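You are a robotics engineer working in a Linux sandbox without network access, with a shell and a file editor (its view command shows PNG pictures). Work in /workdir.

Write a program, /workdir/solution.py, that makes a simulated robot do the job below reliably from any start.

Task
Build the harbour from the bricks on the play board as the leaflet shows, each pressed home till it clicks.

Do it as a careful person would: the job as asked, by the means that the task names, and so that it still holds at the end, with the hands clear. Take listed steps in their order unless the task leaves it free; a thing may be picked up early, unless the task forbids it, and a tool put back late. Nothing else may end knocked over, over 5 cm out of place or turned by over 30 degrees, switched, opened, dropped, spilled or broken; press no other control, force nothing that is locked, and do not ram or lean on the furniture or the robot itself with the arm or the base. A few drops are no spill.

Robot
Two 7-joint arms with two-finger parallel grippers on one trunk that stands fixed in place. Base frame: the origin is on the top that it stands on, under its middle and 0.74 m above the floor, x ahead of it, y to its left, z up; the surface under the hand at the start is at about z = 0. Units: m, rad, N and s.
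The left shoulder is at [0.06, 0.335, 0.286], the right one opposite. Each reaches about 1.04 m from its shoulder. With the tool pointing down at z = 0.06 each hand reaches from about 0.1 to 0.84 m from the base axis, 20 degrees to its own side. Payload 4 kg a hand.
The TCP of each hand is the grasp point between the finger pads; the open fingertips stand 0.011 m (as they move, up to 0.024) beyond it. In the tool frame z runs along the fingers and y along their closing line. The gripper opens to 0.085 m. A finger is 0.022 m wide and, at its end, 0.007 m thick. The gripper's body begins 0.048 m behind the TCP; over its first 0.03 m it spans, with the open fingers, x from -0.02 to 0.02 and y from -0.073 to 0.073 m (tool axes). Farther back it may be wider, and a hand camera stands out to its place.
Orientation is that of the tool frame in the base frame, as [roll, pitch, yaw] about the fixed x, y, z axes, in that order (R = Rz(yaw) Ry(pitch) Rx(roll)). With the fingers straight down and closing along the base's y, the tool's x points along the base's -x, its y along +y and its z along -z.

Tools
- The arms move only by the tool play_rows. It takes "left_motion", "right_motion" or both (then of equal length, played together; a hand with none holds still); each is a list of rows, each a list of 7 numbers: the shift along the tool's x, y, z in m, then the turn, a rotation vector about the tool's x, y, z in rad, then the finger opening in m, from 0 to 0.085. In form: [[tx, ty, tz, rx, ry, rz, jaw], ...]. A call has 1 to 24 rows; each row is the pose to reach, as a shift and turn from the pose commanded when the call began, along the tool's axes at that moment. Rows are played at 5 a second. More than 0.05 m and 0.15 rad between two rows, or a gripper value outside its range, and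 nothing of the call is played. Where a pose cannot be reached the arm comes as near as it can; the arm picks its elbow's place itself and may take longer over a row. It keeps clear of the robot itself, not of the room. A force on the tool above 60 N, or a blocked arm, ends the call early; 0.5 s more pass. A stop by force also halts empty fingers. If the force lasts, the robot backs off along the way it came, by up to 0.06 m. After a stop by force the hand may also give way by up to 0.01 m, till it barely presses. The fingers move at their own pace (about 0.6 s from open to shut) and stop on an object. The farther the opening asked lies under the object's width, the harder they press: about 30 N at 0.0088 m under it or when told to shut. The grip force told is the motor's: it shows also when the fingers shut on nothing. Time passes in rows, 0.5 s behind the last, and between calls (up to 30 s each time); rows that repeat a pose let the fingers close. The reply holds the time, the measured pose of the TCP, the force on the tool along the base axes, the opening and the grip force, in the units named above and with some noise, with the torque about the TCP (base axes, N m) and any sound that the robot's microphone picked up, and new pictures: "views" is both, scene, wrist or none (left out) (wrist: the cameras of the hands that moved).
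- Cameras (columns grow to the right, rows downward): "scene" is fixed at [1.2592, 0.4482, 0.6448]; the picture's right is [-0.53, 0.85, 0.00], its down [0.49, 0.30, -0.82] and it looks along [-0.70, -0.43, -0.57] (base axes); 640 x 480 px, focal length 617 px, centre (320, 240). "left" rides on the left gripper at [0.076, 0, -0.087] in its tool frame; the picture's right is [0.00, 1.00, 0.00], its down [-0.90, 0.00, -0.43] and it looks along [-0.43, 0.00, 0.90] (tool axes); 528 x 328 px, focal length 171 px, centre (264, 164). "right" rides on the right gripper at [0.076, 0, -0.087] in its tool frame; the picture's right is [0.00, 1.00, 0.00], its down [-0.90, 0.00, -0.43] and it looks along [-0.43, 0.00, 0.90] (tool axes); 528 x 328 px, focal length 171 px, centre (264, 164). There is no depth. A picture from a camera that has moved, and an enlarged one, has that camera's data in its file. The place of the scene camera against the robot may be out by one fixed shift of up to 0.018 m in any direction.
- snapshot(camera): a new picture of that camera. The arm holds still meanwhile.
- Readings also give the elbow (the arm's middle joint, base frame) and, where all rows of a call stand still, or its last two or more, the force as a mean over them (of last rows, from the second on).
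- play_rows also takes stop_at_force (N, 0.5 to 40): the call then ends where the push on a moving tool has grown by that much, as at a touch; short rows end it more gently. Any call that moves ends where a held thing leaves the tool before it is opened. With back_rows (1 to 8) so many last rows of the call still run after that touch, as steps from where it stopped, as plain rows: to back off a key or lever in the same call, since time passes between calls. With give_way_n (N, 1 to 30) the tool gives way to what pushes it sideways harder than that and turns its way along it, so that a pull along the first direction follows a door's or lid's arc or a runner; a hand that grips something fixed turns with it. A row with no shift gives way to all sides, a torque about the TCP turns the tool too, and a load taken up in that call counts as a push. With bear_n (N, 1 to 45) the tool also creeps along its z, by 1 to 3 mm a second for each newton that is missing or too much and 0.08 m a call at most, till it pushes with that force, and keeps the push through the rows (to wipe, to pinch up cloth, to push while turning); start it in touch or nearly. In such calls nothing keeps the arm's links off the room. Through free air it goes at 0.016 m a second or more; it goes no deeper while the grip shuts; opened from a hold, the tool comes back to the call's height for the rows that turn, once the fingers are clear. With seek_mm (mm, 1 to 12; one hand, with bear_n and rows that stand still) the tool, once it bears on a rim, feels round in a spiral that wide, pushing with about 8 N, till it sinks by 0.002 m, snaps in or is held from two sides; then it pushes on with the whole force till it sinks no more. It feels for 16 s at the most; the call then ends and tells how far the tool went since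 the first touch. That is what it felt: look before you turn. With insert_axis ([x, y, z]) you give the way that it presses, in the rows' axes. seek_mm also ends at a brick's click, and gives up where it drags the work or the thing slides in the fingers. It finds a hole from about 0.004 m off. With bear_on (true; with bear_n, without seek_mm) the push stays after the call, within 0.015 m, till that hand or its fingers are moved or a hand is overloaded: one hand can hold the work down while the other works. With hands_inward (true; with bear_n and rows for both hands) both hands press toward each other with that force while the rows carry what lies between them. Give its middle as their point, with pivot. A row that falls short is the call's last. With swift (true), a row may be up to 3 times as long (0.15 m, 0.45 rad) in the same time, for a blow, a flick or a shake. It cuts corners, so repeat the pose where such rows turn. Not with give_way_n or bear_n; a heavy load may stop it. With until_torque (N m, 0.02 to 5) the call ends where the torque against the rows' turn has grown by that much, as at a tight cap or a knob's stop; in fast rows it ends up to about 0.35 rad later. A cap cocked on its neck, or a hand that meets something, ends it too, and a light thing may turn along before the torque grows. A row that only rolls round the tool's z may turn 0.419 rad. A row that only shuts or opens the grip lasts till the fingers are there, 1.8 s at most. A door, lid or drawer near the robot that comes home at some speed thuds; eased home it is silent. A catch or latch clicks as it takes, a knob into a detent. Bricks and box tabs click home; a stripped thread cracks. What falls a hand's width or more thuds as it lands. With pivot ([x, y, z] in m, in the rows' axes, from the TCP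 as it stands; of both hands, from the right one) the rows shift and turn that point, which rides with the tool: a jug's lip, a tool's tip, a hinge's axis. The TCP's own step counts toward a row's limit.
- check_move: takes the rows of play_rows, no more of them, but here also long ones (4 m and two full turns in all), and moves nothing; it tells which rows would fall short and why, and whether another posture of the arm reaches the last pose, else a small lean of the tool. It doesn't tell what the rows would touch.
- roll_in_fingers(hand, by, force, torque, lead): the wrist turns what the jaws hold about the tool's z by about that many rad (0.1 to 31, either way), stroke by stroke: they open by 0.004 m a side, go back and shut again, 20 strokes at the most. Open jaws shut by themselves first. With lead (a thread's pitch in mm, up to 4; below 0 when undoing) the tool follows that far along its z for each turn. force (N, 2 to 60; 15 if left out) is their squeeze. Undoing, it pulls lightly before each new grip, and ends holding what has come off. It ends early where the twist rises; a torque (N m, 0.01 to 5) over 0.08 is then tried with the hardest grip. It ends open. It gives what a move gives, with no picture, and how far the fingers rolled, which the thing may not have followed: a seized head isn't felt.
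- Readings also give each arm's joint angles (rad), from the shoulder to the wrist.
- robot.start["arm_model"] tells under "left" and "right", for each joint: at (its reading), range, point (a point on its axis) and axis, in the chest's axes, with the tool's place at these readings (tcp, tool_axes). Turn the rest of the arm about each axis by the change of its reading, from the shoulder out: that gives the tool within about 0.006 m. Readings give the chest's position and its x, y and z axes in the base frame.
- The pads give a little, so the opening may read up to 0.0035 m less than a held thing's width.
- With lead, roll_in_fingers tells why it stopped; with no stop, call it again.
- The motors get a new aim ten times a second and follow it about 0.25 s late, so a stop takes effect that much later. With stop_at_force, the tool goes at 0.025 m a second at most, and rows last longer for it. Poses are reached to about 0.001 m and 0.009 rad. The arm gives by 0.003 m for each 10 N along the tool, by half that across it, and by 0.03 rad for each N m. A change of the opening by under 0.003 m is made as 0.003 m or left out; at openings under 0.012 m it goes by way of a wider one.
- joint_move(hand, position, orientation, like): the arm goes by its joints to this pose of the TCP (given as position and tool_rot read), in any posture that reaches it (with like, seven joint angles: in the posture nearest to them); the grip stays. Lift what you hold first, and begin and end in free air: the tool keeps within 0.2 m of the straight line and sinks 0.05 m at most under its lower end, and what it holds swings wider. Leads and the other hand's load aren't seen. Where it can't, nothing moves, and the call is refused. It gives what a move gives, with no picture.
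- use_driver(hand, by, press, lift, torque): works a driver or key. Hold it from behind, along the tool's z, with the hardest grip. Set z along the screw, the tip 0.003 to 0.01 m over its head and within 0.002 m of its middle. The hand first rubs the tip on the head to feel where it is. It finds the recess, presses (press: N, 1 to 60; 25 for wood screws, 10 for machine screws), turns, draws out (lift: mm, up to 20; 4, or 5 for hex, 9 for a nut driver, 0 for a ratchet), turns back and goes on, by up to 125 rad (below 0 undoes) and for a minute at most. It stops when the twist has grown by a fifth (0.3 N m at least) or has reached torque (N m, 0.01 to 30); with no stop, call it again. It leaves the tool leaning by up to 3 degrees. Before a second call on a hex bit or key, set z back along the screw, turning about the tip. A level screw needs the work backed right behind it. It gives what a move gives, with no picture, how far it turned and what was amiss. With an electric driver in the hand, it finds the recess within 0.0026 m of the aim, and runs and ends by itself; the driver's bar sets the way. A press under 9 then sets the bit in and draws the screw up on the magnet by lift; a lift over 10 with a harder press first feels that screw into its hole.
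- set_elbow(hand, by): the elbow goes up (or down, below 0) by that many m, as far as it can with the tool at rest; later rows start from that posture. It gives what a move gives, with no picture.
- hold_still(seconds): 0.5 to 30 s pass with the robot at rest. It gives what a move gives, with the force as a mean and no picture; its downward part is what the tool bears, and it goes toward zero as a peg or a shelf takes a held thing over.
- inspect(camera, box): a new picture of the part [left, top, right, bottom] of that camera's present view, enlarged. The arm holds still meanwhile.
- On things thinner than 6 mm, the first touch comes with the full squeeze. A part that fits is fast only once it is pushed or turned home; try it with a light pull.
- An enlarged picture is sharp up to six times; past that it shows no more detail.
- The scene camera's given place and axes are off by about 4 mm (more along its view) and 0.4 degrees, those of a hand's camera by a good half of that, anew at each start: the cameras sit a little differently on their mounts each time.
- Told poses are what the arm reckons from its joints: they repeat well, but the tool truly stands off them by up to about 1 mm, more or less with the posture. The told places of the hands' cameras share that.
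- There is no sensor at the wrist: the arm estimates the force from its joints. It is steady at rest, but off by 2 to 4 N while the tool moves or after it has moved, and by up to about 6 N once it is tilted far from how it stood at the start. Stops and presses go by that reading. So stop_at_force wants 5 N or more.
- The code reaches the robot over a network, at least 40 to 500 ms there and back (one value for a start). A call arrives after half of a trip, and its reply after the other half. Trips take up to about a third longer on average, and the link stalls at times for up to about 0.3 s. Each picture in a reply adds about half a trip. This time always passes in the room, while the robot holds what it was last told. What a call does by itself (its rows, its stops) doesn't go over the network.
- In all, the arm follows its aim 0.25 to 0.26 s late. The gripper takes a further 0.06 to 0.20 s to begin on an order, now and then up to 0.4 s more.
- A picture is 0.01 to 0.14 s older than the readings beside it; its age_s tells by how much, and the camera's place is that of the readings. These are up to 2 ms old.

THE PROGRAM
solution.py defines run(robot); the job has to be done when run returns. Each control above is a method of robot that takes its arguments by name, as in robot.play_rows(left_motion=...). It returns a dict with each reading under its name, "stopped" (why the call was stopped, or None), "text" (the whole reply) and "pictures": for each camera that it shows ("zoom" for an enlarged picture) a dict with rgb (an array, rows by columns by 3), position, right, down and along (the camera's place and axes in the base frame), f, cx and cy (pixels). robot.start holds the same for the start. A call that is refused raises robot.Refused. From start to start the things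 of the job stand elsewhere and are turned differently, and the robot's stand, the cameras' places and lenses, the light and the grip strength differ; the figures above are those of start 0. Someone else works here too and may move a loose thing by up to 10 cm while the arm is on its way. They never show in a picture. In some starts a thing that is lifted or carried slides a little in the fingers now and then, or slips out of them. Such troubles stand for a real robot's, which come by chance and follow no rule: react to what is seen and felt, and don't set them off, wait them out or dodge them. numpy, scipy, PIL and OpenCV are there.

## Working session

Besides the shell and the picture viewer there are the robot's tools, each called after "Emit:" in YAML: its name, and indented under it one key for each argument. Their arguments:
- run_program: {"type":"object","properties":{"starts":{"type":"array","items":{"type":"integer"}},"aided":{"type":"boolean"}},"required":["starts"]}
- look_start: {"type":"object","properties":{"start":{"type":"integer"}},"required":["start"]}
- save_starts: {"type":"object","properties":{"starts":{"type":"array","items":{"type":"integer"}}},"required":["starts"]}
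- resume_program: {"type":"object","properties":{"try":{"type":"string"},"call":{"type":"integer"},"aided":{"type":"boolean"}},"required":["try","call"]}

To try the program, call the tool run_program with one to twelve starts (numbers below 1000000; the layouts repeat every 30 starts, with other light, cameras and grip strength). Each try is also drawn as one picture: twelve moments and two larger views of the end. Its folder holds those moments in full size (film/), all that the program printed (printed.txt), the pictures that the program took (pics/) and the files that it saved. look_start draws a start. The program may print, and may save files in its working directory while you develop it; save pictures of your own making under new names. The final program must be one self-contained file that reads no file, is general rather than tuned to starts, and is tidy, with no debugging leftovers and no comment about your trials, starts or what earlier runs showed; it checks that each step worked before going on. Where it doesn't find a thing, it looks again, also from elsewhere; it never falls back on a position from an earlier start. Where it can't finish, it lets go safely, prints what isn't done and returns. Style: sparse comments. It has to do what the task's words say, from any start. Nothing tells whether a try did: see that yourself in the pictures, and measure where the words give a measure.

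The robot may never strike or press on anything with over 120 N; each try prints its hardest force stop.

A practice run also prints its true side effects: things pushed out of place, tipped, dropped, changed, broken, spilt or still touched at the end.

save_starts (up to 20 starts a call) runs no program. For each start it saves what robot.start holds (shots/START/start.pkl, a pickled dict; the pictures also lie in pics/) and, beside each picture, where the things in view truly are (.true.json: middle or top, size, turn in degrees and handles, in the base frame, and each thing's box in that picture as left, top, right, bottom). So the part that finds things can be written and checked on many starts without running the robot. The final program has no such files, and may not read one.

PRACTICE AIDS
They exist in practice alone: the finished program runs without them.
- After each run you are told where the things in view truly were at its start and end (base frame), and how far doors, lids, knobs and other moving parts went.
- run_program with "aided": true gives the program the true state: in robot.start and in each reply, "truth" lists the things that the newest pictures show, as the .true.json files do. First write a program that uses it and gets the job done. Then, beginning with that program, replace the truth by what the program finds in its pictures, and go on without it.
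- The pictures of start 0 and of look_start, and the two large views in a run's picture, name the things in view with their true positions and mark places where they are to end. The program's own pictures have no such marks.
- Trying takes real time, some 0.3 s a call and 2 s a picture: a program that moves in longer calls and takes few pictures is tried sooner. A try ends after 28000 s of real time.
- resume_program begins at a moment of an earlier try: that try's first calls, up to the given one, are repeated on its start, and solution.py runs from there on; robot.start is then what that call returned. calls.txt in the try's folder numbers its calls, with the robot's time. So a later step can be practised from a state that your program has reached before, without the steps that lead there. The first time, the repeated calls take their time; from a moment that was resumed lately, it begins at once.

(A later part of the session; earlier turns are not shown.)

```bash
cd /workdir; wc -l src/*.py; cat src/a_geom.py src/b_vision.py
```

```text
   357 src/a_geom.py
   267 src/b_vision.py
   341 src/c_find.py
   241 src/d_arm.py
   313 src/e_plan.py
   710 src/f_job.py
  2229 total
"""Builds the brick harbour of the leaflet with two arms and their hand cameras."""
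from contextlib import suppress
from dataclasses import dataclass
from functools import lru_cache
from itertools import product

import cv2
import numpy as np
from numpy.lib.stride_tricks import sliding_window_view
from scipy.spatial import ConvexHull
from scipy.spatial.transform import Rotation

MM = 0.001
DEG = np.pi / 180
X, Y, Z = np.eye(3)
PITCH = 16 * MM
COURSE = 19.2 * MM
THIN = 6.4 * MM
STUD_HEIGHT = 4.2 * MM
STUD_RADIUS = 4.65 * MM
HOLE_RADIUS = 2.9 * MM
PLAY = 0.27 * MM
WALL = 2.9 * MM
SLOPE_LIP = 7.2 * MM
BOARD_TOP = 9 * MM

# The leaflet's steps: colour, shape, first column, first row, course, half turns.
DESIGN = (
    ('grey', '2x4', 0, 0, 0, 0), ('grey', '2x4', 4, 0, 0, 0), ('grey', '2x4', 8, 0, 0, 0),
    ('red', '2x4', 0, 0, 1, 0), ('yellow', '2x4', 4, 0, 1, 0), ('white', 'round', 10, 0, 1, 0),
    ('red', '2x4', 0, 0, 2, 0), ('red', 'round', 10, 0, 2, 0),
    ('green', 'slope', 4, 0, 2, 1), ('green', 'slope', 6, 0, 2, 0),
    ('black', 'slope', 0, 0, 3, 1), ('black', 'slope', 2, 0, 3, 0), ('white', 'round', 10, 0, 3, 0),
    ('yellow', '2x2', 10, 0, 4, 0), ('red', 'plate', 10, 0, 5, 0),
    ('orange', '2x6', 1, 5, 0, 0), ('green', 'round', 10, 5, 0, 0),
    ('white', '2x2', 2, 5, 1, 0), ('white', 'slope', 4, 5, 1, 0),
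    ('black', 'round', 2, 5, 2, 0))


# ---------------------------------------------------------------- geometry

def unit(v):
    return v / (np.linalg.norm(v, axis=-1, keepdims=True) + 1e-12)


def wrap(a):
    return (a + np.pi) % (2 * np.pi) - np.pi


def turn(vector):
    return cv2.Rodrigues(np.asarray(vector, float))[0]


def rotvec(R):
    return Rotation.from_matrix(R[:3, :3]).as_rotvec()


def frame(R=None, p=(0, 0, 0)):
    T = np.eye(4)
    if R is not None:
        T[:3, :3] = R
    T[:3, 3] = p
    return T


def inverse(T):
    return frame(T[:3, :3].T, -T[:3, :3].T @ T[:3, 3])


def apply(T, points):
    return np.asarray(points) @ T[:3, :3].T + T[:3, 3]


def shifted(T, by):
    return frame(T[:3, :3], T[:3, 3] + by)


def pointing_down(yaw):
    return turn(yaw * Z) @ np.diag([1.0, -1, -1])


def heading(T):
    return np.arctan2(T[1, 0], T[0, 0])


def tilt(T):
    return np.arccos(np.clip(T[2, 2], -1, 1))


def box(*spans):
    return np.array(list(product(*spans)), float)


def plane_grid(xs, ys, z):
    x, y = np.meshgrid(xs, ys)
    return np.stack([x, y, np.full_like(x, z)], -1)


def circle(n):
    a = (np.arange(n) + 0.5) * 2 * np.pi / n
    return np.c_[np.cos(a), np.sin(a), np.zeros(n)]


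class Solid:
    """A convex body."""

    def __init__(self, corners, planes=None):
        self.corners = corners
        if planes is None:
            planes = ConvexHull(corners).equations
            planes = planes[np.unique(planes.round(5) + 0.0, axis=0, return_index=True)[1]]
        self.planes = planes

    def moved(self, T):
        return Solid(apply(T, self.corners), self.planes @ inverse(T))

    def distance(self, points):
        return (points @ self.planes[:, :3].T + self.planes[:, 3]).max(-1)

    def hides(self, points, eye, grow):
        a = points @ self.planes[:, :3].T + self.planes[:, 3] - grow
        b = self.planes[:, :3] @ eye + self.planes[:, 3] - grow
        t = a / (a - b + 1e-15)
        enter = np.where(a > 0, np.where(b > 0, 2, t), 0).max(1)
        return enter < np.where((b > 0) & (a <= 0), t, 1).min(1)


# ---------------------------------------------------------------- shapes

EDGE, SMOOTH, RIM, HOLE = range(4)


class Model:
    """Solids and studs, with samples of their edges: point, direction, both face normals, kind, length."""

    def __init__(self, solids, studs, samples):
        self.solids, self.studs, self.samples = solids, studs, samples
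        self.corners = np.vstack([s.corners for s in solids])
        self.centre = (self.corners.min(0) + self.corners.max(0)) / 2
        self.radius = np.linalg.norm(self.corners - self.centre, axis=1).max()
        tips = studs[:, None] + STUD_RADIUS * circle(8) + STUD_HEIGHT * Z
        self.outline = np.vstack([self.corners, tips.reshape(-1, 3)])

    def moved(self, T):
        s = self.samples.copy()
        s[:, :12] = (s[:, :12].reshape(-1, 4, 3) @ T[:3, :3].T).reshape(-1, 12)
        s[:, :3] += T[:3, 3]
        return Model([b.moved(T) for b in self.solids], apply(T, self.studs), s)

    def seen_from(self, eye):
        """The samples in sight, and which of them lie on the silhouette."""
        s = self.samples
        ray = unit(eye - s[:, :3])
        a, b, kind = (ray * s[:, 6:9]).sum(1), (ray * s[:, 9:12]).sum(1), s[:, 12]
        contour = a * b < 0
        keep = np.where(kind == HOLE, a > 0.3, np.where(kind == SMOOTH, contour, np.maximum(a, b) > 0))
        if len(self.solids) > 1 or eye[2] < self.corners[:, 2].max():
            for solid in self.solids:
                keep[keep] = ~solid.hides(s[keep, :3], eye, -0.3 * MM)
        body = np.flatnonzero(keep & (kind <= SMOOTH))
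        if len(self.studs) and len(body):
            start = s[body, None, :3] - self.studs
            way = (eye - s[body, :3])[:, None]
            ends = np.stack([-start[..., 2], STUD_HEIGHT - start[..., 2]]) / (way[..., 2] + 1e-12)
            low, high = ends.min(0).clip(0, 1), ends.max(0).clip(0, 1)
            t = (-(start * way)[..., :2].sum(-1) / ((way[..., :2] ** 2).sum(-1) + 1e-12)).clip(low, high)
            miss = np.linalg.norm((start + t[..., None] * way)[..., :2], axis=-1)
            keep[body] = ~((miss < STUD_RADIUS) & (high > low)).any(1)
        return s[keep], (contour & (kind <= SMOOTH))[keep]


def edge_samples(solid, spacing):
    on = np.abs(solid.corners @ solid.planes[:, :3].T + solid.planes[:, 3]) < 1e-6
    rows = []
    for i, j in zip(*np.nonzero(np.triu(on.astype(int) @ on.T >= 2, 1))):
        a, b = solid.corners[[i, j]]
        n1, n2 = solid.planes[on[i] & on[j]][:2, :3]
        length = np.linalg.norm(b - a)
        count = max(1, round(length / spacing))
        for t in (np.arange(count) + 0.5) / count:
            rows.append([*(a + t * (b - a)), *unit(b - a), *n1, *n2, SMOOTH if n1 @ n2 > 0.95 else EDGE,
                         length / count])
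    return np.array(rows)


def stud_samples(studs, count):
    rows = []
    for stud, out in product(studs, circle(count)):
        along = [-out[1], out[0], 0]
        for radius, kind, share in ((STUD_RADIUS, RIM, 0.5), (HOLE_RADIUS, HOLE, 1.5)):
            rows.append([*(stud + STUD_HEIGHT * Z + radius * out), *along, *Z, *out, kind,
                         share * 2 * np.pi * radius / count])
    return np.array(rows).reshape(-1, 14)


def underside_samples(solid, nx, spacing):
    """The inner edge of the wall and the rings of the tubes; the hollow between them is darker."""
    walls = solid.planes[np.abs(solid.planes[:, 2]) < 1e-6]
    rows = []
    for sample in edge_samples(solid, spacing):
        if abs(sample[2]) < 1e-6:
            out = walls[(walls @ (*sample[:3], 1)).argmax(), :3]
            point = sample[:3] - WALL * out
            if (walls @ (*point, 1)).max() < 0.1 * MM - WALL:
                rows.append([*point, *sample[3:6], *-Z, *out, HOLE, sample[13]])
    for x, out, (radius, sense) in product(np.arange(nx - 1) - nx / 2 + 1, circle(12), ((4.9 * MM, 1), (6.4 * MM, -1))):
        rows.append([*(x * PITCH * X + radius * out), -out[1], out[0], 0, *-Z, *(sense * out), HOLE, radius * np.pi / 12])
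    return np.array(rows)


# studs along x, studs along y, height, quarter turns after which it looks the same
SHAPES = {'2x4': (4, 2, COURSE, 2), '2x6': (6, 2, COURSE, 2), '2x2': (2, 2, COURSE, 1),
          'round': (2, 2, COURSE, 1), 'slope': (2, 2, COURSE, 4), 'plate': (2, 2, THIN, 1),
          'base': (12, 8, THIN, 2)}


@lru_cache(None)
def model_of(shape):
    """Origin in the middle of the underside; a slope falls towards +x."""
    nx, ny, height, _ = SHAPES[shape]
    a, b = nx * PITCH / 2 - PLAY, ny * PITCH / 2 - PLAY
    studs = box((np.arange(nx) - (nx - 1) / 2) * PITCH, (np.arange(ny) - (ny - 1) / 2) * PITCH, [height])
    corners = box((-a, a), (-b, b), (0, height))
    if shape == 'round':
        corners = np.vstack([a * circle(32), a * circle(32) + height * Z])
    elif shape == 'slope':
        corners = np.vstack([box((-a, a), (-b, b), [0]), box((-a, 0), (-b, b), [height]),
                             box([a], (-b, b), [SLOPE_LIP])])
        studs = studs[studs[:, 0] < 0]
    solid = Solid(corners)
    if shape == 'base':
        samples = edge_samples(solid, 3 * MM), stud_samples(studs, 8)
    else:
        samples = edge_samples(solid, 2.5 * MM), stud_samples(studs, 12), underside_samples(solid, nx, 2.5 * MM)
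    return Model([solid], studs, np.vstack(samples))


def assembly(parts):
    """One model of several (shape, pose) parts, without the studs that are covered."""
    models = [model_of(shape).moved(T) for shape, T in parts]
    solids = [m.solids[0] for m in models]
    samples = np.vstack([m.samples for m in models])
    studs = np.vstack([m.studs for m in models])
    for solid in solids:
        studs = studs[solid.distance(studs + 2 * MM * Z) > 0]
    return Model(solids, studs, samples)


@lru_cache(None)
def hull_of(shape):
    """A simple body round a brick and its studs."""
    model = model_of(shape)
    (a, b, height), top = model.corners.max(0), model.outline[:, 2].max()
    if shape == 'round':
        ring = a / np.cos(np.pi / 8) * circle(8)
        return Solid(np.vstack([ring, ring + top * Z]))
    if shape == 'slope':
        return Solid(np.vstack([box((-a, a), (-b, b), [0]), box((-a, -3 * MM), (-b, b), [top]),
                                box([a], (-b, b), [SLOPE_LIP])]))
    return Solid(box((-a, a), (-b, b), (0, top)))


def facing_down(normal):
    """The least turn that makes a face's normal point down."""
    axis = np.cross(normal, -Z)
    return turn(np.arccos(np.clip(-normal[2], -1, 1)) * (unit(axis) if np.linalg.norm(axis) > 1e-6 else Y))


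@lru_cache(None)
def lying_faces(shape):
    """The normals of the faces, other than the underside, that a brick can lie on."""
    if shape == 'slope':
        return -X, Y, -Y, unit(np.array([COURSE - SLOPE_LIP, 0, PITCH]))
    return {'round': (X, unit(X + Y), Z), '2x2': (X, Z), 'plate': (X, Z)}.get(shape, (X, Y, Z))


@dataclass(eq=False)
class Brick:
    colour: str
    shape: str
    pose: np.ndarray
    support: float = 1.0

    def __str__(self):
        return f'{self.colour} {self.shape}'

    @property
    def model(self):
        return model_of(self.shape)

    @property
    def centre(self):
        return apply(self.pose, self.model.centre)

    @property
    def body(self):
        return self.model.solids[0].moved(self.pose)

    @property
    def hull(self):
        return hull_of(self.shape).moved(self.pose)

    def moved(self, T):
        return Brick(self.colour, self.shape, T @ self.pose, self.support)


def seats():
    """The bricks of the harbour in the order of building, in the frame of the base plate."""
    return [Brick(colour, shape, frame(turn(halves * np.pi * Z), (
        (column + SHAPES[shape][0] / 2 - 6) * PITCH, (3 - row) * PITCH, THIN + course * COURSE)))
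        for colour, shape, column, row, course, halves in DESIGN]


# ---------------------------------------------------------------- the gripper

WIDE_OPEN = 85 * MM
WRIST = 310 * MM


def fingertip(opening):
    """How far the fingertips stand beyond the TCP."""
    return np.sqrt((57.1 * MM) ** 2 - (opening / 2 - 4.9 * MM) ** 2) - 32 * MM


@lru_cache(None)
def fingers(millimetres):
    half, tip = millimetres / 2, fingertip(millimetres * MM) / MM
    parts = [box((-11, 11), (half, half + 7.5), (tip - 38, tip)),
             box((-8, 8), (half, half + 13.5), (tip - 40, tip - 6)),
             np.vstack([box((-15, 15), (half, half + 16), [tip - 37]), box((-8, 8), [half + 33], [tip - 42]),
                        box((-8, 8), [63 + 0.26 * half], [-62 - 0.4 * half])]),
             np.vstack([box((-20, 20), (half - 1, half + 14), [tip - 43]), box((-20, 20), [6], [-66]),
                        box((-8, 8), [63 + 0.26 * half], [-80 - 0.4 * half, -62 - 0.4 * half])])]
    return [Solid(corners * (MM, side * MM, MM)) for corners in parts for side in (1, -1)]


PALM = Solid(box((-20, 20), (-40, 40), (-95, -62)) * MM)
HOUSING = [Solid(corners * MM) for corners in (
    np.vstack([41 * circle(8) - 90 * Z, 41 * circle(8) - 170 * Z]),
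    np.vstack([43 * circle(8) - 170 * Z, 52 * circle(8) - 350 * Z]),
    box((30, 97), (-15, 15), (-125, -78)),
    box((-57, -30), (-20, 20), (-120, -76)),
    box((30, 76), (-47, 47), (-175, -122)))]


@lru_cache(None)
def pad_marks():
    """The light flanks of the open pads, and the far edges of their rubber, in the tool frame."""
    rows = []
    for side in (1, -1):
        a, b, c, d, e, f = np.array([[10.7, 44.35, 7.9], [10.7, 49.6, 7.9], [10.7, 49.6, -26.5], [10.7, 44.35, -26.5],
                                     [-11.3, 42.85, 3], [-11.3, 42.85, -26.5]]) * (MM, side * MM, MM)
        for p, q, normal, kind in ((a, b, Z, EDGE), (b, c, -side * Y, HOLE), (c, d, Z, HOLE),
                                   (d, a, side * Y, HOLE), (e, f, -side * Y, EDGE)):
            rows += [[*(p + t * (q - p)), *unit(q - p), *X, *normal, kind, 2.5 * MM]
                     for t in np.linspace(0.15, 0.85, 8)]
    return Model([Solid(box((-MM, MM), (-MM, MM), (-MM, MM)))], np.zeros((0, 3)), np.array(rows))


# ---------------------------------------------------------------- pictures

WOOD = np.array([0.90, 0.80, 0.60])


class View:
    """A picture with its camera; usable marks the pixels that show the room."""

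    def __init__(self, rgb, pose, f, centre, usable=None):
        self.rgb, self.pose, self.f, self.centre = rgb, pose, f, np.asarray(centre, float)
        self.eye = pose[:3, 3]
        self.size = np.array(rgb.shape[1::-1])
        self.usable = np.ones(rgb.shape[:2], np.uint8) if usable is None else usable
        self.cache = {}

    @staticmethod
    def of(picture):
        u, _, vt = np.linalg.svd(np.stack([picture[k] for k in ('right', 'down', 'along')], 1))
        return View(picture['rgb'].astype(np.float32) / 255, frame(u @ vt, picture['position']),
                    picture['f'], (picture['cx'] - 0.5, picture['cy'] - 0.5))

    def project(self, points):
        q = (np.asarray(points) - self.eye) @ self.pose[:3, :3]
        return self.centre + self.f * q[..., :2] / np.maximum(q[..., 2:], 1e-3)

    def at_height(self, pixels, z):
        q = (np.asarray(pixels, float) - self.centre) / self.f
        ray = q @ self.pose[:3, :2].T + self.pose[:3, 2]
        return self.eye + ray * (z - self.eye[2]) / np.minimum(ray[..., 2:], -1e-3)

    def shows(self, points):
        uv = np.rint(self.project(points)).astype(int)
        inside = ((uv >= 0) & (uv < self.size)).all(-1)
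        uv = uv.clip(0, self.size - 1)
        return inside & (self.usable[uv[..., 1], uv[..., 0]] > 0)

    def sample(self, image, pixels):
        uv = np.atleast_2d(pixels).astype(np.float32)
        out = cv2.remap(image, uv if uv.ndim == 3 else uv[None], None, cv2.INTER_LINEAR,
                        borderMode=cv2.BORDER_REPLICATE)
        return out if uv.ndim == 3 else out[0]

    def mask_of(self, points, grow=0):
        mask = np.zeros(self.rgb.shape[:2], np.uint8)
        hull = cv2.convexHull(np.rint(self.project(points).clip(-9000, 9000)).astype(np.int32))
        cv2.fillConvexPoly(mask, hull, 1)
        if grow:
            cv2.polylines(mask, [hull], True, 1, 2 * int(np.clip(grow, 0, 40)) + 1)
        return mask

    def hide(self, solids, grow=2):
        for solid in solids:
            self.usable = self.usable & (1 - self.mask_of(solid.corners, grow))

    def pixel_size(self, point):
        return ((point - self.eye) @ self.pose[:3, 2]) / self.f

    def crop(self, point, radius, pixel):
        """What a camera in the same place would see when aimed at the point, at the given pixel size."""
        along = unit(point - self.eye)
        right = unit(np.cross(self.pose[:3, 1], along))
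        R = np.stack([right, np.cross(along, right), along], 1)
        f, half = np.linalg.norm(point - self.eye) / pixel, int(radius / pixel)
        source = np.array([[self.f, 0, self.centre[0]], [0, self.f, self.centre[1]], [0, 0, 1]])
        H = source @ self.pose[:3, :3].T @ R @ np.linalg.inv([[f, 0, half], [0, f, half], [0, 0, 1]])
        shrink = pixel / self.pixel_size(point)
        rgb = cv2.GaussianBlur(self.rgb, (0, 0), 0.4 * shrink) if shrink > 1.3 else self.rgb
        size = (2 * half + 1, 2 * half + 1)
        rgb = cv2.warpPerspective(rgb, H, size, flags=cv2.INTER_CUBIC | cv2.WARP_INVERSE_MAP,
                                  borderMode=cv2.BORDER_REPLICATE)
        usable = cv2.warpPerspective(self.usable, H, size, flags=cv2.INTER_NEAREST | cv2.WARP_INVERSE_MAP)
        return View(rgb.clip(0, 2), frame(R, self.eye), f, (half, half), usable)

    def balance(self, where, gain):
        """Gives the wood within the mask its usual colour, starting from the last gain; returns the new gain."""
        rgb = self.rgb[(where & self.usable) > 0][::3]
        if len(rgb) > 200:
            hue, saturation, value = cv2.cvtColor(rgb[None], cv2.COLOR_RGB2HSV)[0].T
            wood = (hue > 25) & (hue < 70) & (saturation > 0.12) & (saturation < 0.55) & (value > 0.4)
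            if wood.sum() > 200:
                rgb = rgb[wood & (value >= np.percentile(value[wood], 30))]
                found = WOOD / np.median(rgb, 0)
                burnt = np.mean(rgb.max(1) > 0.985) > 0.4
                gain = gain * found[2] / gain[2] if burnt else found
        self.rgb = self.rgb * gain.astype(np.float32)
        return gain

    def smooth(self, blur):
        if blur not in self.cache:
            self.cache[blur] = cv2.GaussianBlur(self.rgb, (0, 0), blur)
        return self.cache[blur]

    def colour(self, *names):
        if 'colours' not in self.cache:
            rgb = self.smooth(0.8)
            log = np.log(rgb + 0.04)
            a, b, value = log[..., 0] - log[..., 1], log[..., 2] - log[..., 1], rgb.max(-1)
            angle = np.arctan2(-b, a) / DEG
            neutral = np.hypot(a - 0.01, b + 0.02) < 0.125
            self.cache['colours'] = {
                'blue': (b > 0.15) & (a < 0) & (b - a > 0.25),
                'red': (a > 0.25) & (np.abs(angle) < 24),
                'orange': (a > 0.33) & (angle >= 24) & (angle < 60) & (value > 0.4),
                'yellow': (a > 0.1) & (b < -0.55) & (angle >= 60) & (value > 0.4),
                'green': (a < -0.33) & (b < -0.15),
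                'black': (value < 0.36) & (np.abs(a) < 0.3) & (b > -0.5) & (b < 0.15) | neutral & (value < 0.46),
                'grey': neutral & (value > 0.33) & (value < 0.85),
                'white': neutral & (value > 0.6),
                'wood': (a > 0) & (a < 0.25) & (b < -0.15) & (b > -0.5) & (value > 0.45),
                'mat': (a < -0.07) & (a > -0.35) & (b < -0.08) & (b > -0.4) & (value > 0.25)}
        return np.any([self.cache['colours'][name] for name in names], 0).astype(np.uint8) & self.usable


# ---------------------------------------------------------------- fitting a model to a picture

class Edges:
    """The edge samples of a model that a view can see."""

    def __init__(self, view, model, T, blockers=()):
        samples, contour = model.seen_from(apply(inverse(T), view.eye))
        points = apply(T, samples[:, :3])
        keep = view.shows(points)
        for solid in blockers:
            keep[keep] = ~solid.hides(points[keep], view.eye, 0.7 * MM)
        self.view, self.share = view, samples[keep, 13].sum() / (samples[:, 13].sum() + 1e-9)
        self.samples, self.contour = samples[keep], contour[keep]
        self.hole = self.samples[:, 12] == HOLE
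        self.place(T)

    def place(self, T):
        s = self.samples
        self.points = apply(T, s[:, :3])
        self.pixels = self.view.project(self.points)
        step = self.view.project(apply(T, s[:, :3] + 0.1 * MM * s[:, 3:6])) - self.pixels
        self.normal = unit(step)[:, ::-1] * (1, -1)
        outward = np.where(self.hole[:, None], s[:, 9:12], s[:, 6:9] + s[:, 9:12])
        out = self.view.project(apply(T, s[:, :3] + 0.1 * MM * outward)) - self.pixels
        self.normal *= np.where((out * self.normal).sum(1) < 0, -1, 1)[:, None]
        seen = np.linalg.norm(step, axis=1) * self.view.pixel_size(self.points) / (0.1 * MM)
        self.length = s[:, 13] * seen.clip(0, 1)

    def measure(self, reach):
        """For each sample the offset to the likeliest edge across it, in pixels, and how clear that edge is."""
        view, count = self.view, int(np.ceil(reach)) + 2
        steps = np.arange(-count, count + 1.0)
        line = self.pixels[:, None] + steps[:, None] * self.normal[:, None]
        side = self.normal[:, None, ::-1] * (1, -1)
        rgb = view.smooth(0.8 if reach < 5 else 1.3)
        strips = np.stack([view.sample(rgb, line + k * side) for k in (-1, 0, 1)])
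        left, middle, right = strips / (strips[1].mean(1, keepdims=True) + 0.25)
        profile = (left + middle + right) / 3
        slope = (profile[:, 2:] - profile[:, :-2]) / 2
        either = np.linalg.norm(slope, axis=-1)
        # A stud's hole is darker than its rim, except on a black brick.
        black = strips[1].max(-1).mean(1, keepdims=True) < 0.47
        strength = np.where(self.hole[:, None], np.maximum(slope.sum(-1) / np.sqrt(3), 0.75 * black * either), either)
        across = np.linalg.norm(left - right, axis=-1)[:, 2:-2] / 2
        before, here, after = strength[:, :-2], strength[:, 1:-1], strength[:, 2:]
        offset = steps[2:-2] + (0.5 * (before - after) / np.minimum(before - 2 * here + after, -1e-6)).clip(-0.5, 0.5)
        clear = ((here ** 2 - across ** 2) / (here ** 2 + 0.018 ** 2)).clip(0) * (here >= before) * (here >= after)
        best = (clear * here ** 0.3 * np.exp(-0.5 * (offset / reach) ** 2)).argmax(1)
        rows = np.arange(len(best))
        return offset[rows, best], clear[rows, best]

    def hits(self):
        """How well the picture bears each sample out, from 0 to 1."""
        offset, clear = self.measure(2)
        slack = max(0.9, 0.4 * MM / self.view.pixel_size(self.points.mean(0)))
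        return clear * np.exp(-0.5 * (offset / slack) ** 2)


@dataclass
class Fit:
    pose: np.ndarray
    support: float = 0.0
    length: float = 0.0
    holes: float = 0.0
    share: float = 0.0

    @property
    def evidence(self):
        return (self.support - 0.35) * self.length


def spread(shift, angle, axes=None):
    """The weight of a prior with these standard deviations along and about the given axes."""
    R = np.eye(3) if axes is None else axes[:3, :3]
    weight = np.zeros((6, 6))
    weight[:3, :3] = R @ np.diag(np.broadcast_to(angle, 3) ** -2.0) @ R.T
    weight[3:, 3:] = R @ np.diag(np.broadcast_to(shift, 3) ** -2.0) @ R.T
    return weight


def refine(views, model, T, prior, reaches, blockers=(), anchor=None):
    """Moves the model from T until its edges lie on those of the pictures."""
    anchor = T if anchor is None else anchor
    for k, reach in enumerate(reaches):
        if k % 3 == 0:
            seen = [e for e in (Edges(v, model, T, blockers) for v in views) if len(e.samples) > 8]
            if not seen:
                return Fit(T)
        centre = apply(T, model.centre)
        rows, offsets, weights = [], [], []
        for edges in seen:
            edges.place(T)
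            view = edges.view
            offset, clear = edges.measure(reach)
            q = (edges.points - view.eye) @ view.pose[:3, :3]
            gradient = np.c_[edges.normal, -(edges.normal * q[:, :2]).sum(1) / q[:, 2]] * view.f / q[:, 2:]
            gradient = gradient @ view.pose[:3, :3].T
            rows.append(np.c_[np.cross(edges.points - centre, gradient), gradient])
            offsets.append(offset)
            weights.append(clear * edges.length / (2.5 * MM))
        J, offset, weight = np.vstack(rows), np.concatenate(offsets), np.concatenate(weights)
        away = np.r_[rotvec(T[:3, :3] @ anchor[:3, :3].T), centre - apply(anchor, model.centre)]
        step, scale = np.zeros(6), 0.35 * reach + 0.2
        for widen in (2, 1, 1):
            w = weight / (1 + ((offset - J @ step) / (widen * scale)) ** 2) ** 2 / scale ** 2 / 4
            step = np.linalg.solve(J.T @ (J * w[:, None]) + prior, J.T @ (w * offset) - prior @ away)
        R = turn(step[:3])
        T = frame(R, centre + step[3:] - R @ centre) @ T
    return judge(views, model, T, blockers)


def judge(views, model, T, blockers=()):
    seen = [e for e in (Edges(v, model, T, blockers) for v in views) if len(e.samples) > 8]
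    if not seen:
        return Fit(T)
    hit, length, hole = map(np.concatenate, zip(*((e.hits(), e.length, e.hole) for e in seen)))
    holes = float(hit[hole].mean()) if hole.any() else 0.0
    return Fit(T, float(hit @ length / length.sum()), float(length.sum()), holes, max(e.share for e in seen))


class Matcher:
    """Slides models over a view and tells where their edges agree best with it."""

    def __init__(self, view, mask, reach):
        tones = np.log(view.smooth(0.8) + 0.25)
        gx, gy = (cv2.Sobel(tones, -1, *d, scale=1 / 8) for d in ((1, 0), (0, 1)))
        xx, yy, xy = (gx * gx).sum(-1), (gy * gy).sum(-1), (gx * gy).sum(-1)
        lx, ly = gx.mean(-1), gy.mean(-1)
        soft = cv2.GaussianBlur(mask.astype(np.float32), (0, 0), 2)
        maps = [(xx - yy) / (xx + yy + 0.03 ** 2), 2 * xy / (xx + yy + 0.03 ** 2),
                lx / np.sqrt(lx ** 2 + ly ** 2 + 0.02 ** 2), ly / np.sqrt(lx ** 2 + ly ** 2 + 0.02 ** 2),
                cv2.Sobel(soft, -1, 1, 0, scale=-0.5), cv2.Sobel(soft, -1, 0, 1, scale=-0.5)]
        maps = np.stack([np.pad(cv2.GaussianBlur(m, (0, 0), 0.7) * view.usable, reach) for m in maps])
        self.view, self.reach = view, reach
        self.windows = sliding_window_view(maps, (2 * reach + 1, 2 * reach + 1), axis=(1, 2))

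    def best(self, model, T, blockers=(), point=None):
        edges = Edges(self.view, model, T, blockers)
        if len(edges.samples) < 8:
            return -np.inf, T
        u, v = np.rint(edges.pixels).astype(int).T
        nx, ny = edges.normal.T
        total = np.zeros(self.windows.shape[-2:], np.float32)
        parts = ((~edges.hole, 0, nx * nx - ny * ny, 2 * nx * ny), (edges.hole, 2, nx, ny), (edges.contour, 4, nx, ny))
        for pick, layer, first, second in parts:
            for k, factor in enumerate((first, second)):
                total += np.tensordot((factor * edges.length)[pick].astype(np.float32),
                                      self.windows[layer + k, v[pick], u[pick]], 1)
        dv, du = np.array(np.unravel_index(total.argmax(), total.shape)) - self.reach
        point = apply(T, model.centre) if point is None else point
        move = self.view.pose[:3, :2] @ (du, dv) * self.view.pixel_size(point)
        return total.max() - 0.25 * edges.length.sum(), shifted(T, move)
```

```bash
cd /workdir; cat src/c_find.py
```

```text
# ---------------------------------------------------------------- finding the board, the plate and the bricks

PLATE_HALF = np.array([6, 4]) * PITCH


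def disc(radius):
    return cv2.getStructuringElement(cv2.MORPH_ELLIPSE, (2 * max(1, round(radius)) + 1,) * 2)


def patches(mask):
    """The connected parts of a mask, largest first."""
    count, labels, stats, _ = cv2.connectedComponentsWithStats(mask.astype(np.uint8))
    return [labels == k for k in sorted(range(1, count), key=lambda k: -stats[k, cv2.CC_STAT_AREA])[:30]]


class Board:
    """The play board; its x runs across it, away from the robot, and its y along it to the left."""

    def __init__(self, points):
        centre, size, angle = cv2.minAreaRect(points[:, :2].astype(np.float32))
        across = angle * DEG + (np.pi / 2 if size[0] > size[1] else 0)
        across += np.pi * (np.cos(across) * centre[0] + np.sin(across) * centre[1] < 0)
        self.pose = frame(turn(across * Z), (*centre, 0))
        self.half = np.sort(size) / 2

    def point(self, x, y, z=0.0):
        return apply(self.pose, (x, y, z))

    def inset(self, points):
        """How far points lie inside the board's edge."""
        return (self.half - np.abs(apply(inverse(self.pose), points)[..., :2])).min(-1)

    def ground(self, points):
        return np.where(self.inset(points) > -3 * MM, BOARD_TOP, 0)

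    def mask(self, view, near=0.0, far=0.0, right=0.0, left=0.0):
        """The pixels that show the board, with these margins."""
        pixels = plane_grid(*(np.arange(0.0, n, 2) for n in view.size), 0)[..., :2]
        local = apply(inverse(self.pose), view.at_height(pixels, BOARD_TOP))[..., :2]
        inside = ((local > -self.half - (near, right)) & (local < self.half + (far, left))).all(-1)
        return cv2.resize(inside.astype(np.uint8), tuple(view.size), interpolation=cv2.INTER_NEAREST)


def board_in_scene(view):
    """The patch of wood that the blue plate lies on, or None."""
    grid = plane_grid(np.arange(-0.3, 1.14, 3 * MM), np.arange(-1.0, 1.1, 3 * MM), BOARD_TOP)
    rgb = view.sample(view.rgb, view.project(grid)) * view.shows(grid)[..., None]
    log = np.log(cv2.GaussianBlur(rgb, (0, 0), 1) + 0.016)
    tones = np.stack([log[..., 0] - log[..., 1], log[..., 2] - log[..., 1], log[..., 1]], -1)
    blue = (tones[..., 1] > 0.3) & (tones[..., 1] - tones[..., 0] > 0.45)
    for patch in patches(cv2.morphologyEx(blue.astype(np.uint8), cv2.MORPH_CLOSE, disc(1)))[:3]:
        plate = cv2.dilate(patch.astype(np.uint8), disc(2))
        ring = (cv2.dilate(plate, disc(9)) > cv2.dilate(plate, disc(2))) & (tones[..., 0] > 0)
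        if not ring.any():
            continue
        off = tones - np.median(tones[ring], 0)
        wood = (np.abs(off[..., 0]) < 0.09) & (np.abs(off[..., 1]) < 0.17) & (off[..., 2] > -0.35)
        for part in patches(cv2.morphologyEx(wood.astype(np.uint8) | plate, cv2.MORPH_OPEN, disc(4))):
            if (part & patch).any():
                board = Board(grid[part])
                if 0.1 < board.half[0] < 0.25 and 0.3 < board.half[1] < 0.5:
                    return board
    return None


def board_in_views(views, rough):
    """The board's outline from balanced pictures taken above it."""
    grid = apply(rough.pose, plane_grid(*(np.arange(-h - 0.04, h + 0.04, 2 * MM) for h in rough.half), BOARD_TOP))
    nearest, wood = np.full(grid.shape[:2], np.inf), np.zeros(grid.shape[:2], np.uint8)
    for view in views:
        far = np.where(view.shows(grid), np.linalg.norm(grid - view.eye, axis=-1), np.inf)
        seen = view.sample(view.colour('wood').astype(np.float32), view.project(grid)) > 0.5
        wood, nearest = np.where(far < nearest, seen, wood), np.minimum(far, nearest)
    parts = patches(cv2.morphologyEx(wood, cv2.MORPH_OPEN, disc(6)))
    parts = [grid[part] for part in parts if np.mean(rough.inset(grid[part]) > 0.02) > 0.5]
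    if not parts:
        return rough
    board = Board(np.vstack(parts))
    return board if np.abs(board.half - rough.half).max() < 0.04 else rough


def level(T, height):
    return frame(turn(heading(T) * Z), (T[0, 3], T[1, 3], height))


def plate_by_colour(view, near, yaw):
    """Where the plate's rectangle covers most blue and least ground, within a quarter turn of this heading."""
    step, reach = 2 * MM, 130
    ticks = np.arange(-reach, reach + 1) * step
    grid = plane_grid(near[0] + ticks, near[1] + ticks, BOARD_TOP + THIN)
    votes = view.colour('blue').astype(np.float32) - view.colour('wood', 'mat')
    votes = view.sample(votes, view.project(grid)) * view.shows(grid).astype(np.float32)
    window = plane_grid(ticks[70:-70], ticks[70:-70], 0)
    area, pose = 30e-4, None
    for R in (turn((yaw + angle * DEG) * Z) for angle in range(-90, 90, 3)):
        inside = (np.abs(window @ R)[..., :2] < PLATE_HALF).all(-1).astype(np.float32)
        score = cv2.filter2D(votes, -1, inside, borderType=cv2.BORDER_CONSTANT) * step ** 2
        if score.max() > area:
            area, pose = score.max(), frame(R, grid.reshape(-1, 3)[score.argmax()] - THIN * Z)
    return pose


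def plate_mismatch(view, T):
    """The area in which a view shows ground where the plate should be, or blue beside it."""
    local = plane_grid(*(np.arange(-h - 0.04, h + 0.04, 2 * MM) for h in PLATE_HALF), THIN)
    inset, grid = (PLATE_HALF - np.abs(local[..., :2])).min(-1), apply(T, local)
    ground, blue = (view.sample(view.colour(*names).astype(np.float32), view.project(grid)) > 0.5
                    for names in (('wood', 'mat'), ('blue',)))
    beside = view.sample(view.mask_of(hull_of('base').moved(T).corners, 4).astype(np.float32), view.project(grid)) == 0
    return (view.shows(grid) & (ground & (inset > 4 * MM) | blue & beside)).sum() * (2 * MM) ** 2


def fit_plate(view, model, T, point, blockers=()):
    """Fits the plate, with what is built on it, round a point; the pose given has to be right to half a stud."""
    T, prior = level(T, BOARD_TOP), spread([0.01, 0.01, 0.001], [0.003, 0.003, 0.1])
    fine = max(1.0, 0.3 * MM / view.pixel_size(point))
    fit = refine([view], model, T, prior, fine * np.array([3, 2.5, 2, 1.5, 1.5, 1.5]), blockers)
    if fit.support > 0.7:
        return fit
    pixel = max(0.7 * MM, view.pixel_size(point))
    crop = view.crop(point, min(0.12, 200 * view.pixel_size(point)), pixel)
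    matcher, tries = Matcher(crop, np.zeros_like(crop.usable), round(7 * MM / pixel)), []
    for yaw in np.array([0, -1.5, 1.5, -3, 3, -5, 5]) * DEG:
        turned = frame(turn(yaw * Z), point - turn(yaw * Z) @ point) @ T
        score, found = matcher.best(model, turned, blockers, point)
        seen = crop.project(point + (found - turned)[:3, 3])
        tries.append((score, shifted(turned, crop.at_height(seen, point[2]) - point)))
    found = max(tries, key=lambda t: t[0])[1]
    other = refine([view], model, found, prior, fine * np.array([4, 3, 3, 2.5, 2, 2, 1.5, 1.5, 1.5]), blockers)
    return max(fit, other, key=lambda f: f.support)


def locate_plate(view, model, guesses, blockers):
    """The plate's pose from a view of all of it; the guesses may be out by whole studs."""
    def climb(fit):
        steps = [fit.pose @ frame(None, step * PITCH) for step in box((-1, 0, 1), (-1, 0, 1), [0]) if step.any()]
        other = max((judge([view], model, T, blockers) for T in steps), key=lambda f: f.evidence)
        return climb(other) if other.evidence > fit.evidence and other.support > 0.3 else fit

    best = max((climb(fit_plate(view, model, T, apply(T, THIN * Z), blockers)) for T in guesses), key=lambda f: f.evidence)
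    return fit_plate(view, model, best.pose, apply(best.pose, THIN * Z), blockers)


def covered_studs(view, model, T):
    """The tops of the studs that ought to be in sight but are not seen."""
    edges, tops = Edges(view, model, T), apply(T, model.studs + (STUD_HEIGHT + MM) * Z)
    own = (np.linalg.norm(edges.points - tops[:, None], axis=-1) < STUD_RADIUS) & edges.hole
    return tops[(own.sum(1) > 5) & (own @ edges.hits() < 0.3 * own.sum(1))]


HUES = {'red': ('red', 'orange'), 'grey': ('grey', 'white', 'black'), 'white': ('white', 'grey')}
FAMILIES = (('red', 'orange'), ('yellow',), ('green',), ('black', 'grey', 'white'))
KINDS = sorted({step[:2] for step in DESIGN})


def colour_of(view, shape, T, blockers=()):
    """The colour of a brick at this pose, and how much of its outline that colour's family fills."""
    inside = cv2.erode(view.mask_of(apply(T, model_of(shape).corners)), disc(1)) & view.usable
    for solid in blockers:
        inside &= 1 - view.mask_of(solid.corners, 2)
    if inside.sum() < 30:
        return None, 0

    def share(*names):
        return view.colour(*names)[inside > 0].mean()

    # Glare whitens a brick, so a hue or darkness outweighs white and grey.
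    weights = {'white': 1, 'grey': 1, 'black': 2.5}
    colour = max((c for c, s in KINDS if s == shape), key=lambda c: share(*HUES.get(c, [c])) * weights.get(c, 4))
    if colour == 'orange' and share('orange') < share('red'):
        return None, 0
    own = share(*next(family for family in FAMILIES if colour in family))
    return colour, min(own + share('white') * (colour not in weights), 4 * own)


@lru_cache(None)
def attitudes(shape, stage):
    """Turns to try for a brick: flat on its underside, tilted over an edge, or lying on another face."""
    length, _, _, quarters = SHAPES[shape]
    yaws = [turn(a * DEG * Z) for a in np.arange(0, 360 if stage == 2 else 90 * quarters, 30 / length)]
    if stage == 0:
        return yaws
    if stage == 1:
        return [turn(a * DEG * way) @ R for a in (13, 26) for way in circle(8) for R in yaws]
    return [R @ facing_down(face) for face in lying_faces(shape) for R in yaws]


def settle(view, shape, T, board, blockers=()):
    """The exact pose of a loose brick from a near one; flat on the board if it is close to that."""
    model = model_of(shape)
    centre = apply(T, model.centre)
    pixel = max(0.3 * MM, 0.8 * view.pixel_size(centre))
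    crop = view.crop(centre, model.radius + 10 * MM, pixel)
    reaches = [max(1.5, 1.6 * MM / pixel * 0.8 ** k) for k in range(9)]
    fit = refine([crop], model, T, spread([0.01, 0.01, 0.003], 0.2), reaches, blockers)
    flat = level(fit.pose, BOARD_TOP)
    ray = fit.pose[:3, 3] - view.eye
    if tilt(fit.pose) < 7 * DEG and abs(fit.pose[2, 3] - BOARD_TOP) < -0.02 * ray[2] and board.inset(flat[:3, 3]) > -3 * MM:
        flat[:3, 3] = view.eye + ray * (BOARD_TOP - view.eye[2]) / ray[2]
        other = refine([crop], model, flat, spread([0.01, 0.01, 0.0003], [0.002, 0.002, 0.2]), reaches[3:], blockers)
        if other.support > fit.support - 0.05:
            other.pose = level(other.pose, BOARD_TOP)
            return other
    return fit


def floors(view, pixel, board, supports):
    """The heights at which a brick that shows at this pixel may rest."""
    tops, covered = set(), False
    for solid in supports:
        top = solid.corners[:, 2].max()
        inside = -solid.distance(view.at_height(pixel, top + 10 * MM) - 12 * MM * Z)
        tops |= {round(top, 3)} if inside > -6 * MM else set()
        covered |= inside > MM
    ground = [BOARD_TOP if board.inset(view.at_height(pixel, 20 * MM)) > -25 * MM else 0]
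    return sorted(tops, reverse=True) + ground * (not covered)


def spill(view, mask, model, T):
    """How much of a narrow band round a brick's outline is in the mask as well."""
    outline = view.mask_of(apply(T, model.outline), 2)
    return mask[cv2.dilate(outline, disc(3)) > outline].mean()


def recognise(view, pixel, family, board, floor, blockers=()):
    """The brick of this colour family whose middle shows near the pixel, or None."""
    shapes = sorted({shape for colour, shape in KINDS if colour in family})
    crop = view.crop(view.at_height(pixel, floor + 11 * MM), 68 * MM, 0.8 * MM)
    mask = crop.colour(*family)
    matcher = Matcher(crop, mask, 10)
    found = []
    for stage in range(3):
        for shape in shapes:
            model, tries = model_of(shape), []
            for R in attitudes(shape, stage):
                rise = model.centre[2] - 3 * MM if stage == 1 else -((model.corners - model.centre) @ R[2]).min()
                tries.append(matcher.best(model, frame(R, view.at_height(pixel, floor + rise) - R @ model.centre), blockers))
            tries.sort(key=lambda t: -t[0])
            prior = spread([0.01, 0.01, 0.004], 0.25 if stage else [0.08, 0.08, 0.25])
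            for _, T in tries[:6 if stage or shape == 'round' else 2]:
                fit = refine([crop], model, T, prior, (4, 3, 3, 2, 2, 1.5), blockers)
                colour, filled = colour_of(crop, shape, fit.pose, blockers)
                if filled > 0.5 and fit.share > 0.6:
                    spilt = spill(crop, mask, model, fit.pose)
                    likely = 1 if tilt(fit.pose) < 45 * DEG else 0.7
                    found.append((fit.evidence * (1 - spilt) * filled * likely, fit, shape, spilt))
        if found:
            _, fit, shape, spilt = max(found, key=lambda f: f[0])
            on_board = board.inset(fit.pose[:3, 3]) > 12 * MM and tilt(fit.pose) < 5 * DEG
            if fit.support > 0.62 and spilt < 0.1 and (stage or on_board):
                break
    if not found:
        return None
    fit = settle(view, shape, fit.pose, board, blockers)
    colour, filled = colour_of(crop, shape, fit.pose, blockers)
    note('   seen', colour, shape, f't{tilt(fit.pose) / DEG:.0f} s{fit.support:.2f} h{fit.holes:.2f} f{filled:.2f} p{spilt:.2f}', fit.pose[:3, 3]) if fit.support > 0.45 and (fit.support < 0.7 or spilt > 0.2) else 0  #D
    if fit.support < 0.45 + 0.4 * spilt + 0.08 * (fit.holes < 0.4) or filled < 0.5:
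        return None
    return Brick(colour, shape, fit.pose, fit.support)


def blobs(view, board, known, afield=0.0, covered=()):
    """Patches of brick colours on or beside the board that no known brick explains: (family, mask, pixel size)."""
    free = np.ones_like(view.usable)
    for brick in known:
        if view.pixel_size(brick.centre) > 0:
            free &= 1 - view.mask_of(apply(brick.pose, brick.model.outline), 2.5 * MM / view.pixel_size(brick.centre))
    for stud in covered:
        if not any(brick.hull.hides(stud[None], view.eye, 0)[0] for brick in known):
            free |= view.mask_of(stud + 13 * MM * circle(8))
    size = view.pixel_size(view.at_height(view.size / 2, BOARD_TOP))
    found = []
    for family in FAMILIES:
        # The leaflet stands near the board's near edge, and the grey counter near its left one.
        mask = board.mask(view, 0.022 + afield, 0.06, 0.06, 0.038 if 'grey' in family else 0.06) & free
        mask &= view.colour(*family)
        mask = cv2.morphologyEx(mask, cv2.MORPH_CLOSE, disc(1.2 * MM / size))
        parts = patches(cv2.morphologyEx(mask, cv2.MORPH_OPEN, disc(2.5 * MM / size)))
        found += [(family, part, size) for part in parts if 1.8e-4 < part.sum() * size ** 2 < 90e-4]
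    return found


def middle(mask):
    return np.argwhere(mask).mean(0)[::-1]


def new_bricks(view, board, known, supports, afield=0.0, covered=()):
    """The bricks that a picture shows whole, other than the known ones."""
    border = cv2.erode(view.usable, disc(2), borderValue=0) == 0
    found, queue = [], blobs(view, board, known, afield, covered)
    while queue:
        family, blob, size = queue.pop(0)
        if border[blob].any():
            continue
        seeds = [middle(blob)]
        pixels = np.argwhere(blob)[:, ::-1].astype(np.float32)
        if len(pixels) * size ** 2 > 14e-4:
            seeds += list(cv2.kmeans(pixels, 2, None, (cv2.TERM_CRITERIA_MAX_ITER, 10, 0), 2, 0)[2])
        blockers = [b.body for b in known + found if np.linalg.norm(b.centre - view.at_height(seeds[0], 0.02)) < 0.1]
        best, most = None, 0
        for seed, floor in [(seed, floor) for seed in seeds for floor in floors(view, seed, board, supports)]:
            brick = recognise(view, seed, family, board, floor, blockers)
            if brick and all(b.hull.distance(brick.centre) > 0 for b in known + found):
                explained = view.mask_of(apply(brick.pose, brick.model.outline), 1.5 * MM / size)[blob].mean()
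                upright = tilt(brick.pose) < 45 * DEG
                score = explained * (brick.support - 0.3) * (1 if upright else 0.75)
                if score > most:
                    best, most = brick, score
                if explained > 0.85 and brick.support > 0.6 and upright:
                    break
        if best:
            found.append(best)
            rest = blobs(view, board, known + found, afield, covered)
            queue += [other for other in rest if other[0] == family and (other[1] & blob).any()]
    return found


def fit_held(view, shape, tool, hold, fingers_there):
    """The pose of a brick between the pads, where it may have slid and swivelled since it was last seen."""
    model, T = model_of(shape), tool @ inverse(hold)
    view = View(view.rgb, view.pose, view.f, view.centre)
    centre = apply(T, model.centre)
    crop = view.crop(centre, model.radius + 14 * MM, 0.3 * MM)
    spin = 0.3 if shape == 'round' else 0.025
    prior = spread([4 * MM, 0.8 * MM, 3 * MM], [0.025, 0.12, spin], tool)
    reaches = (6, 5, 4, 3, 2.5, 2, 2, 1.5, 1.5)
    best = refine([crop], model, T, prior, reaches, fingers_there)
    if best.support > 0.7:
        return best
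    coarse = view.crop(centre, model.radius + 22 * MM, 0.6 * MM)
    matcher, tries = Matcher(coarse, np.zeros_like(coarse.usable), 20), []
    for pitch, sunk, yaw in product(range(-40, 41, 10), (-4, 0, 4, 8), (-30, -15, 0, 15, 30, 45) if spin > 0.1 else (0,)):
        R = turn(pitch * DEG * tool[:3, 1]) @ T[:3, :3] @ turn(yaw * DEG * Z)
        tries.append(matcher.best(model, frame(R, centre + sunk * MM * tool[:3, 2] - R @ model.centre), fingers_there))
    for _, T in sorted(tries, key=lambda t: -t[0])[:4]:
        fit = refine([crop], model, T, prior, reaches, fingers_there)
        if fit.evidence > best.evidence:
            best = fit
    return best
```

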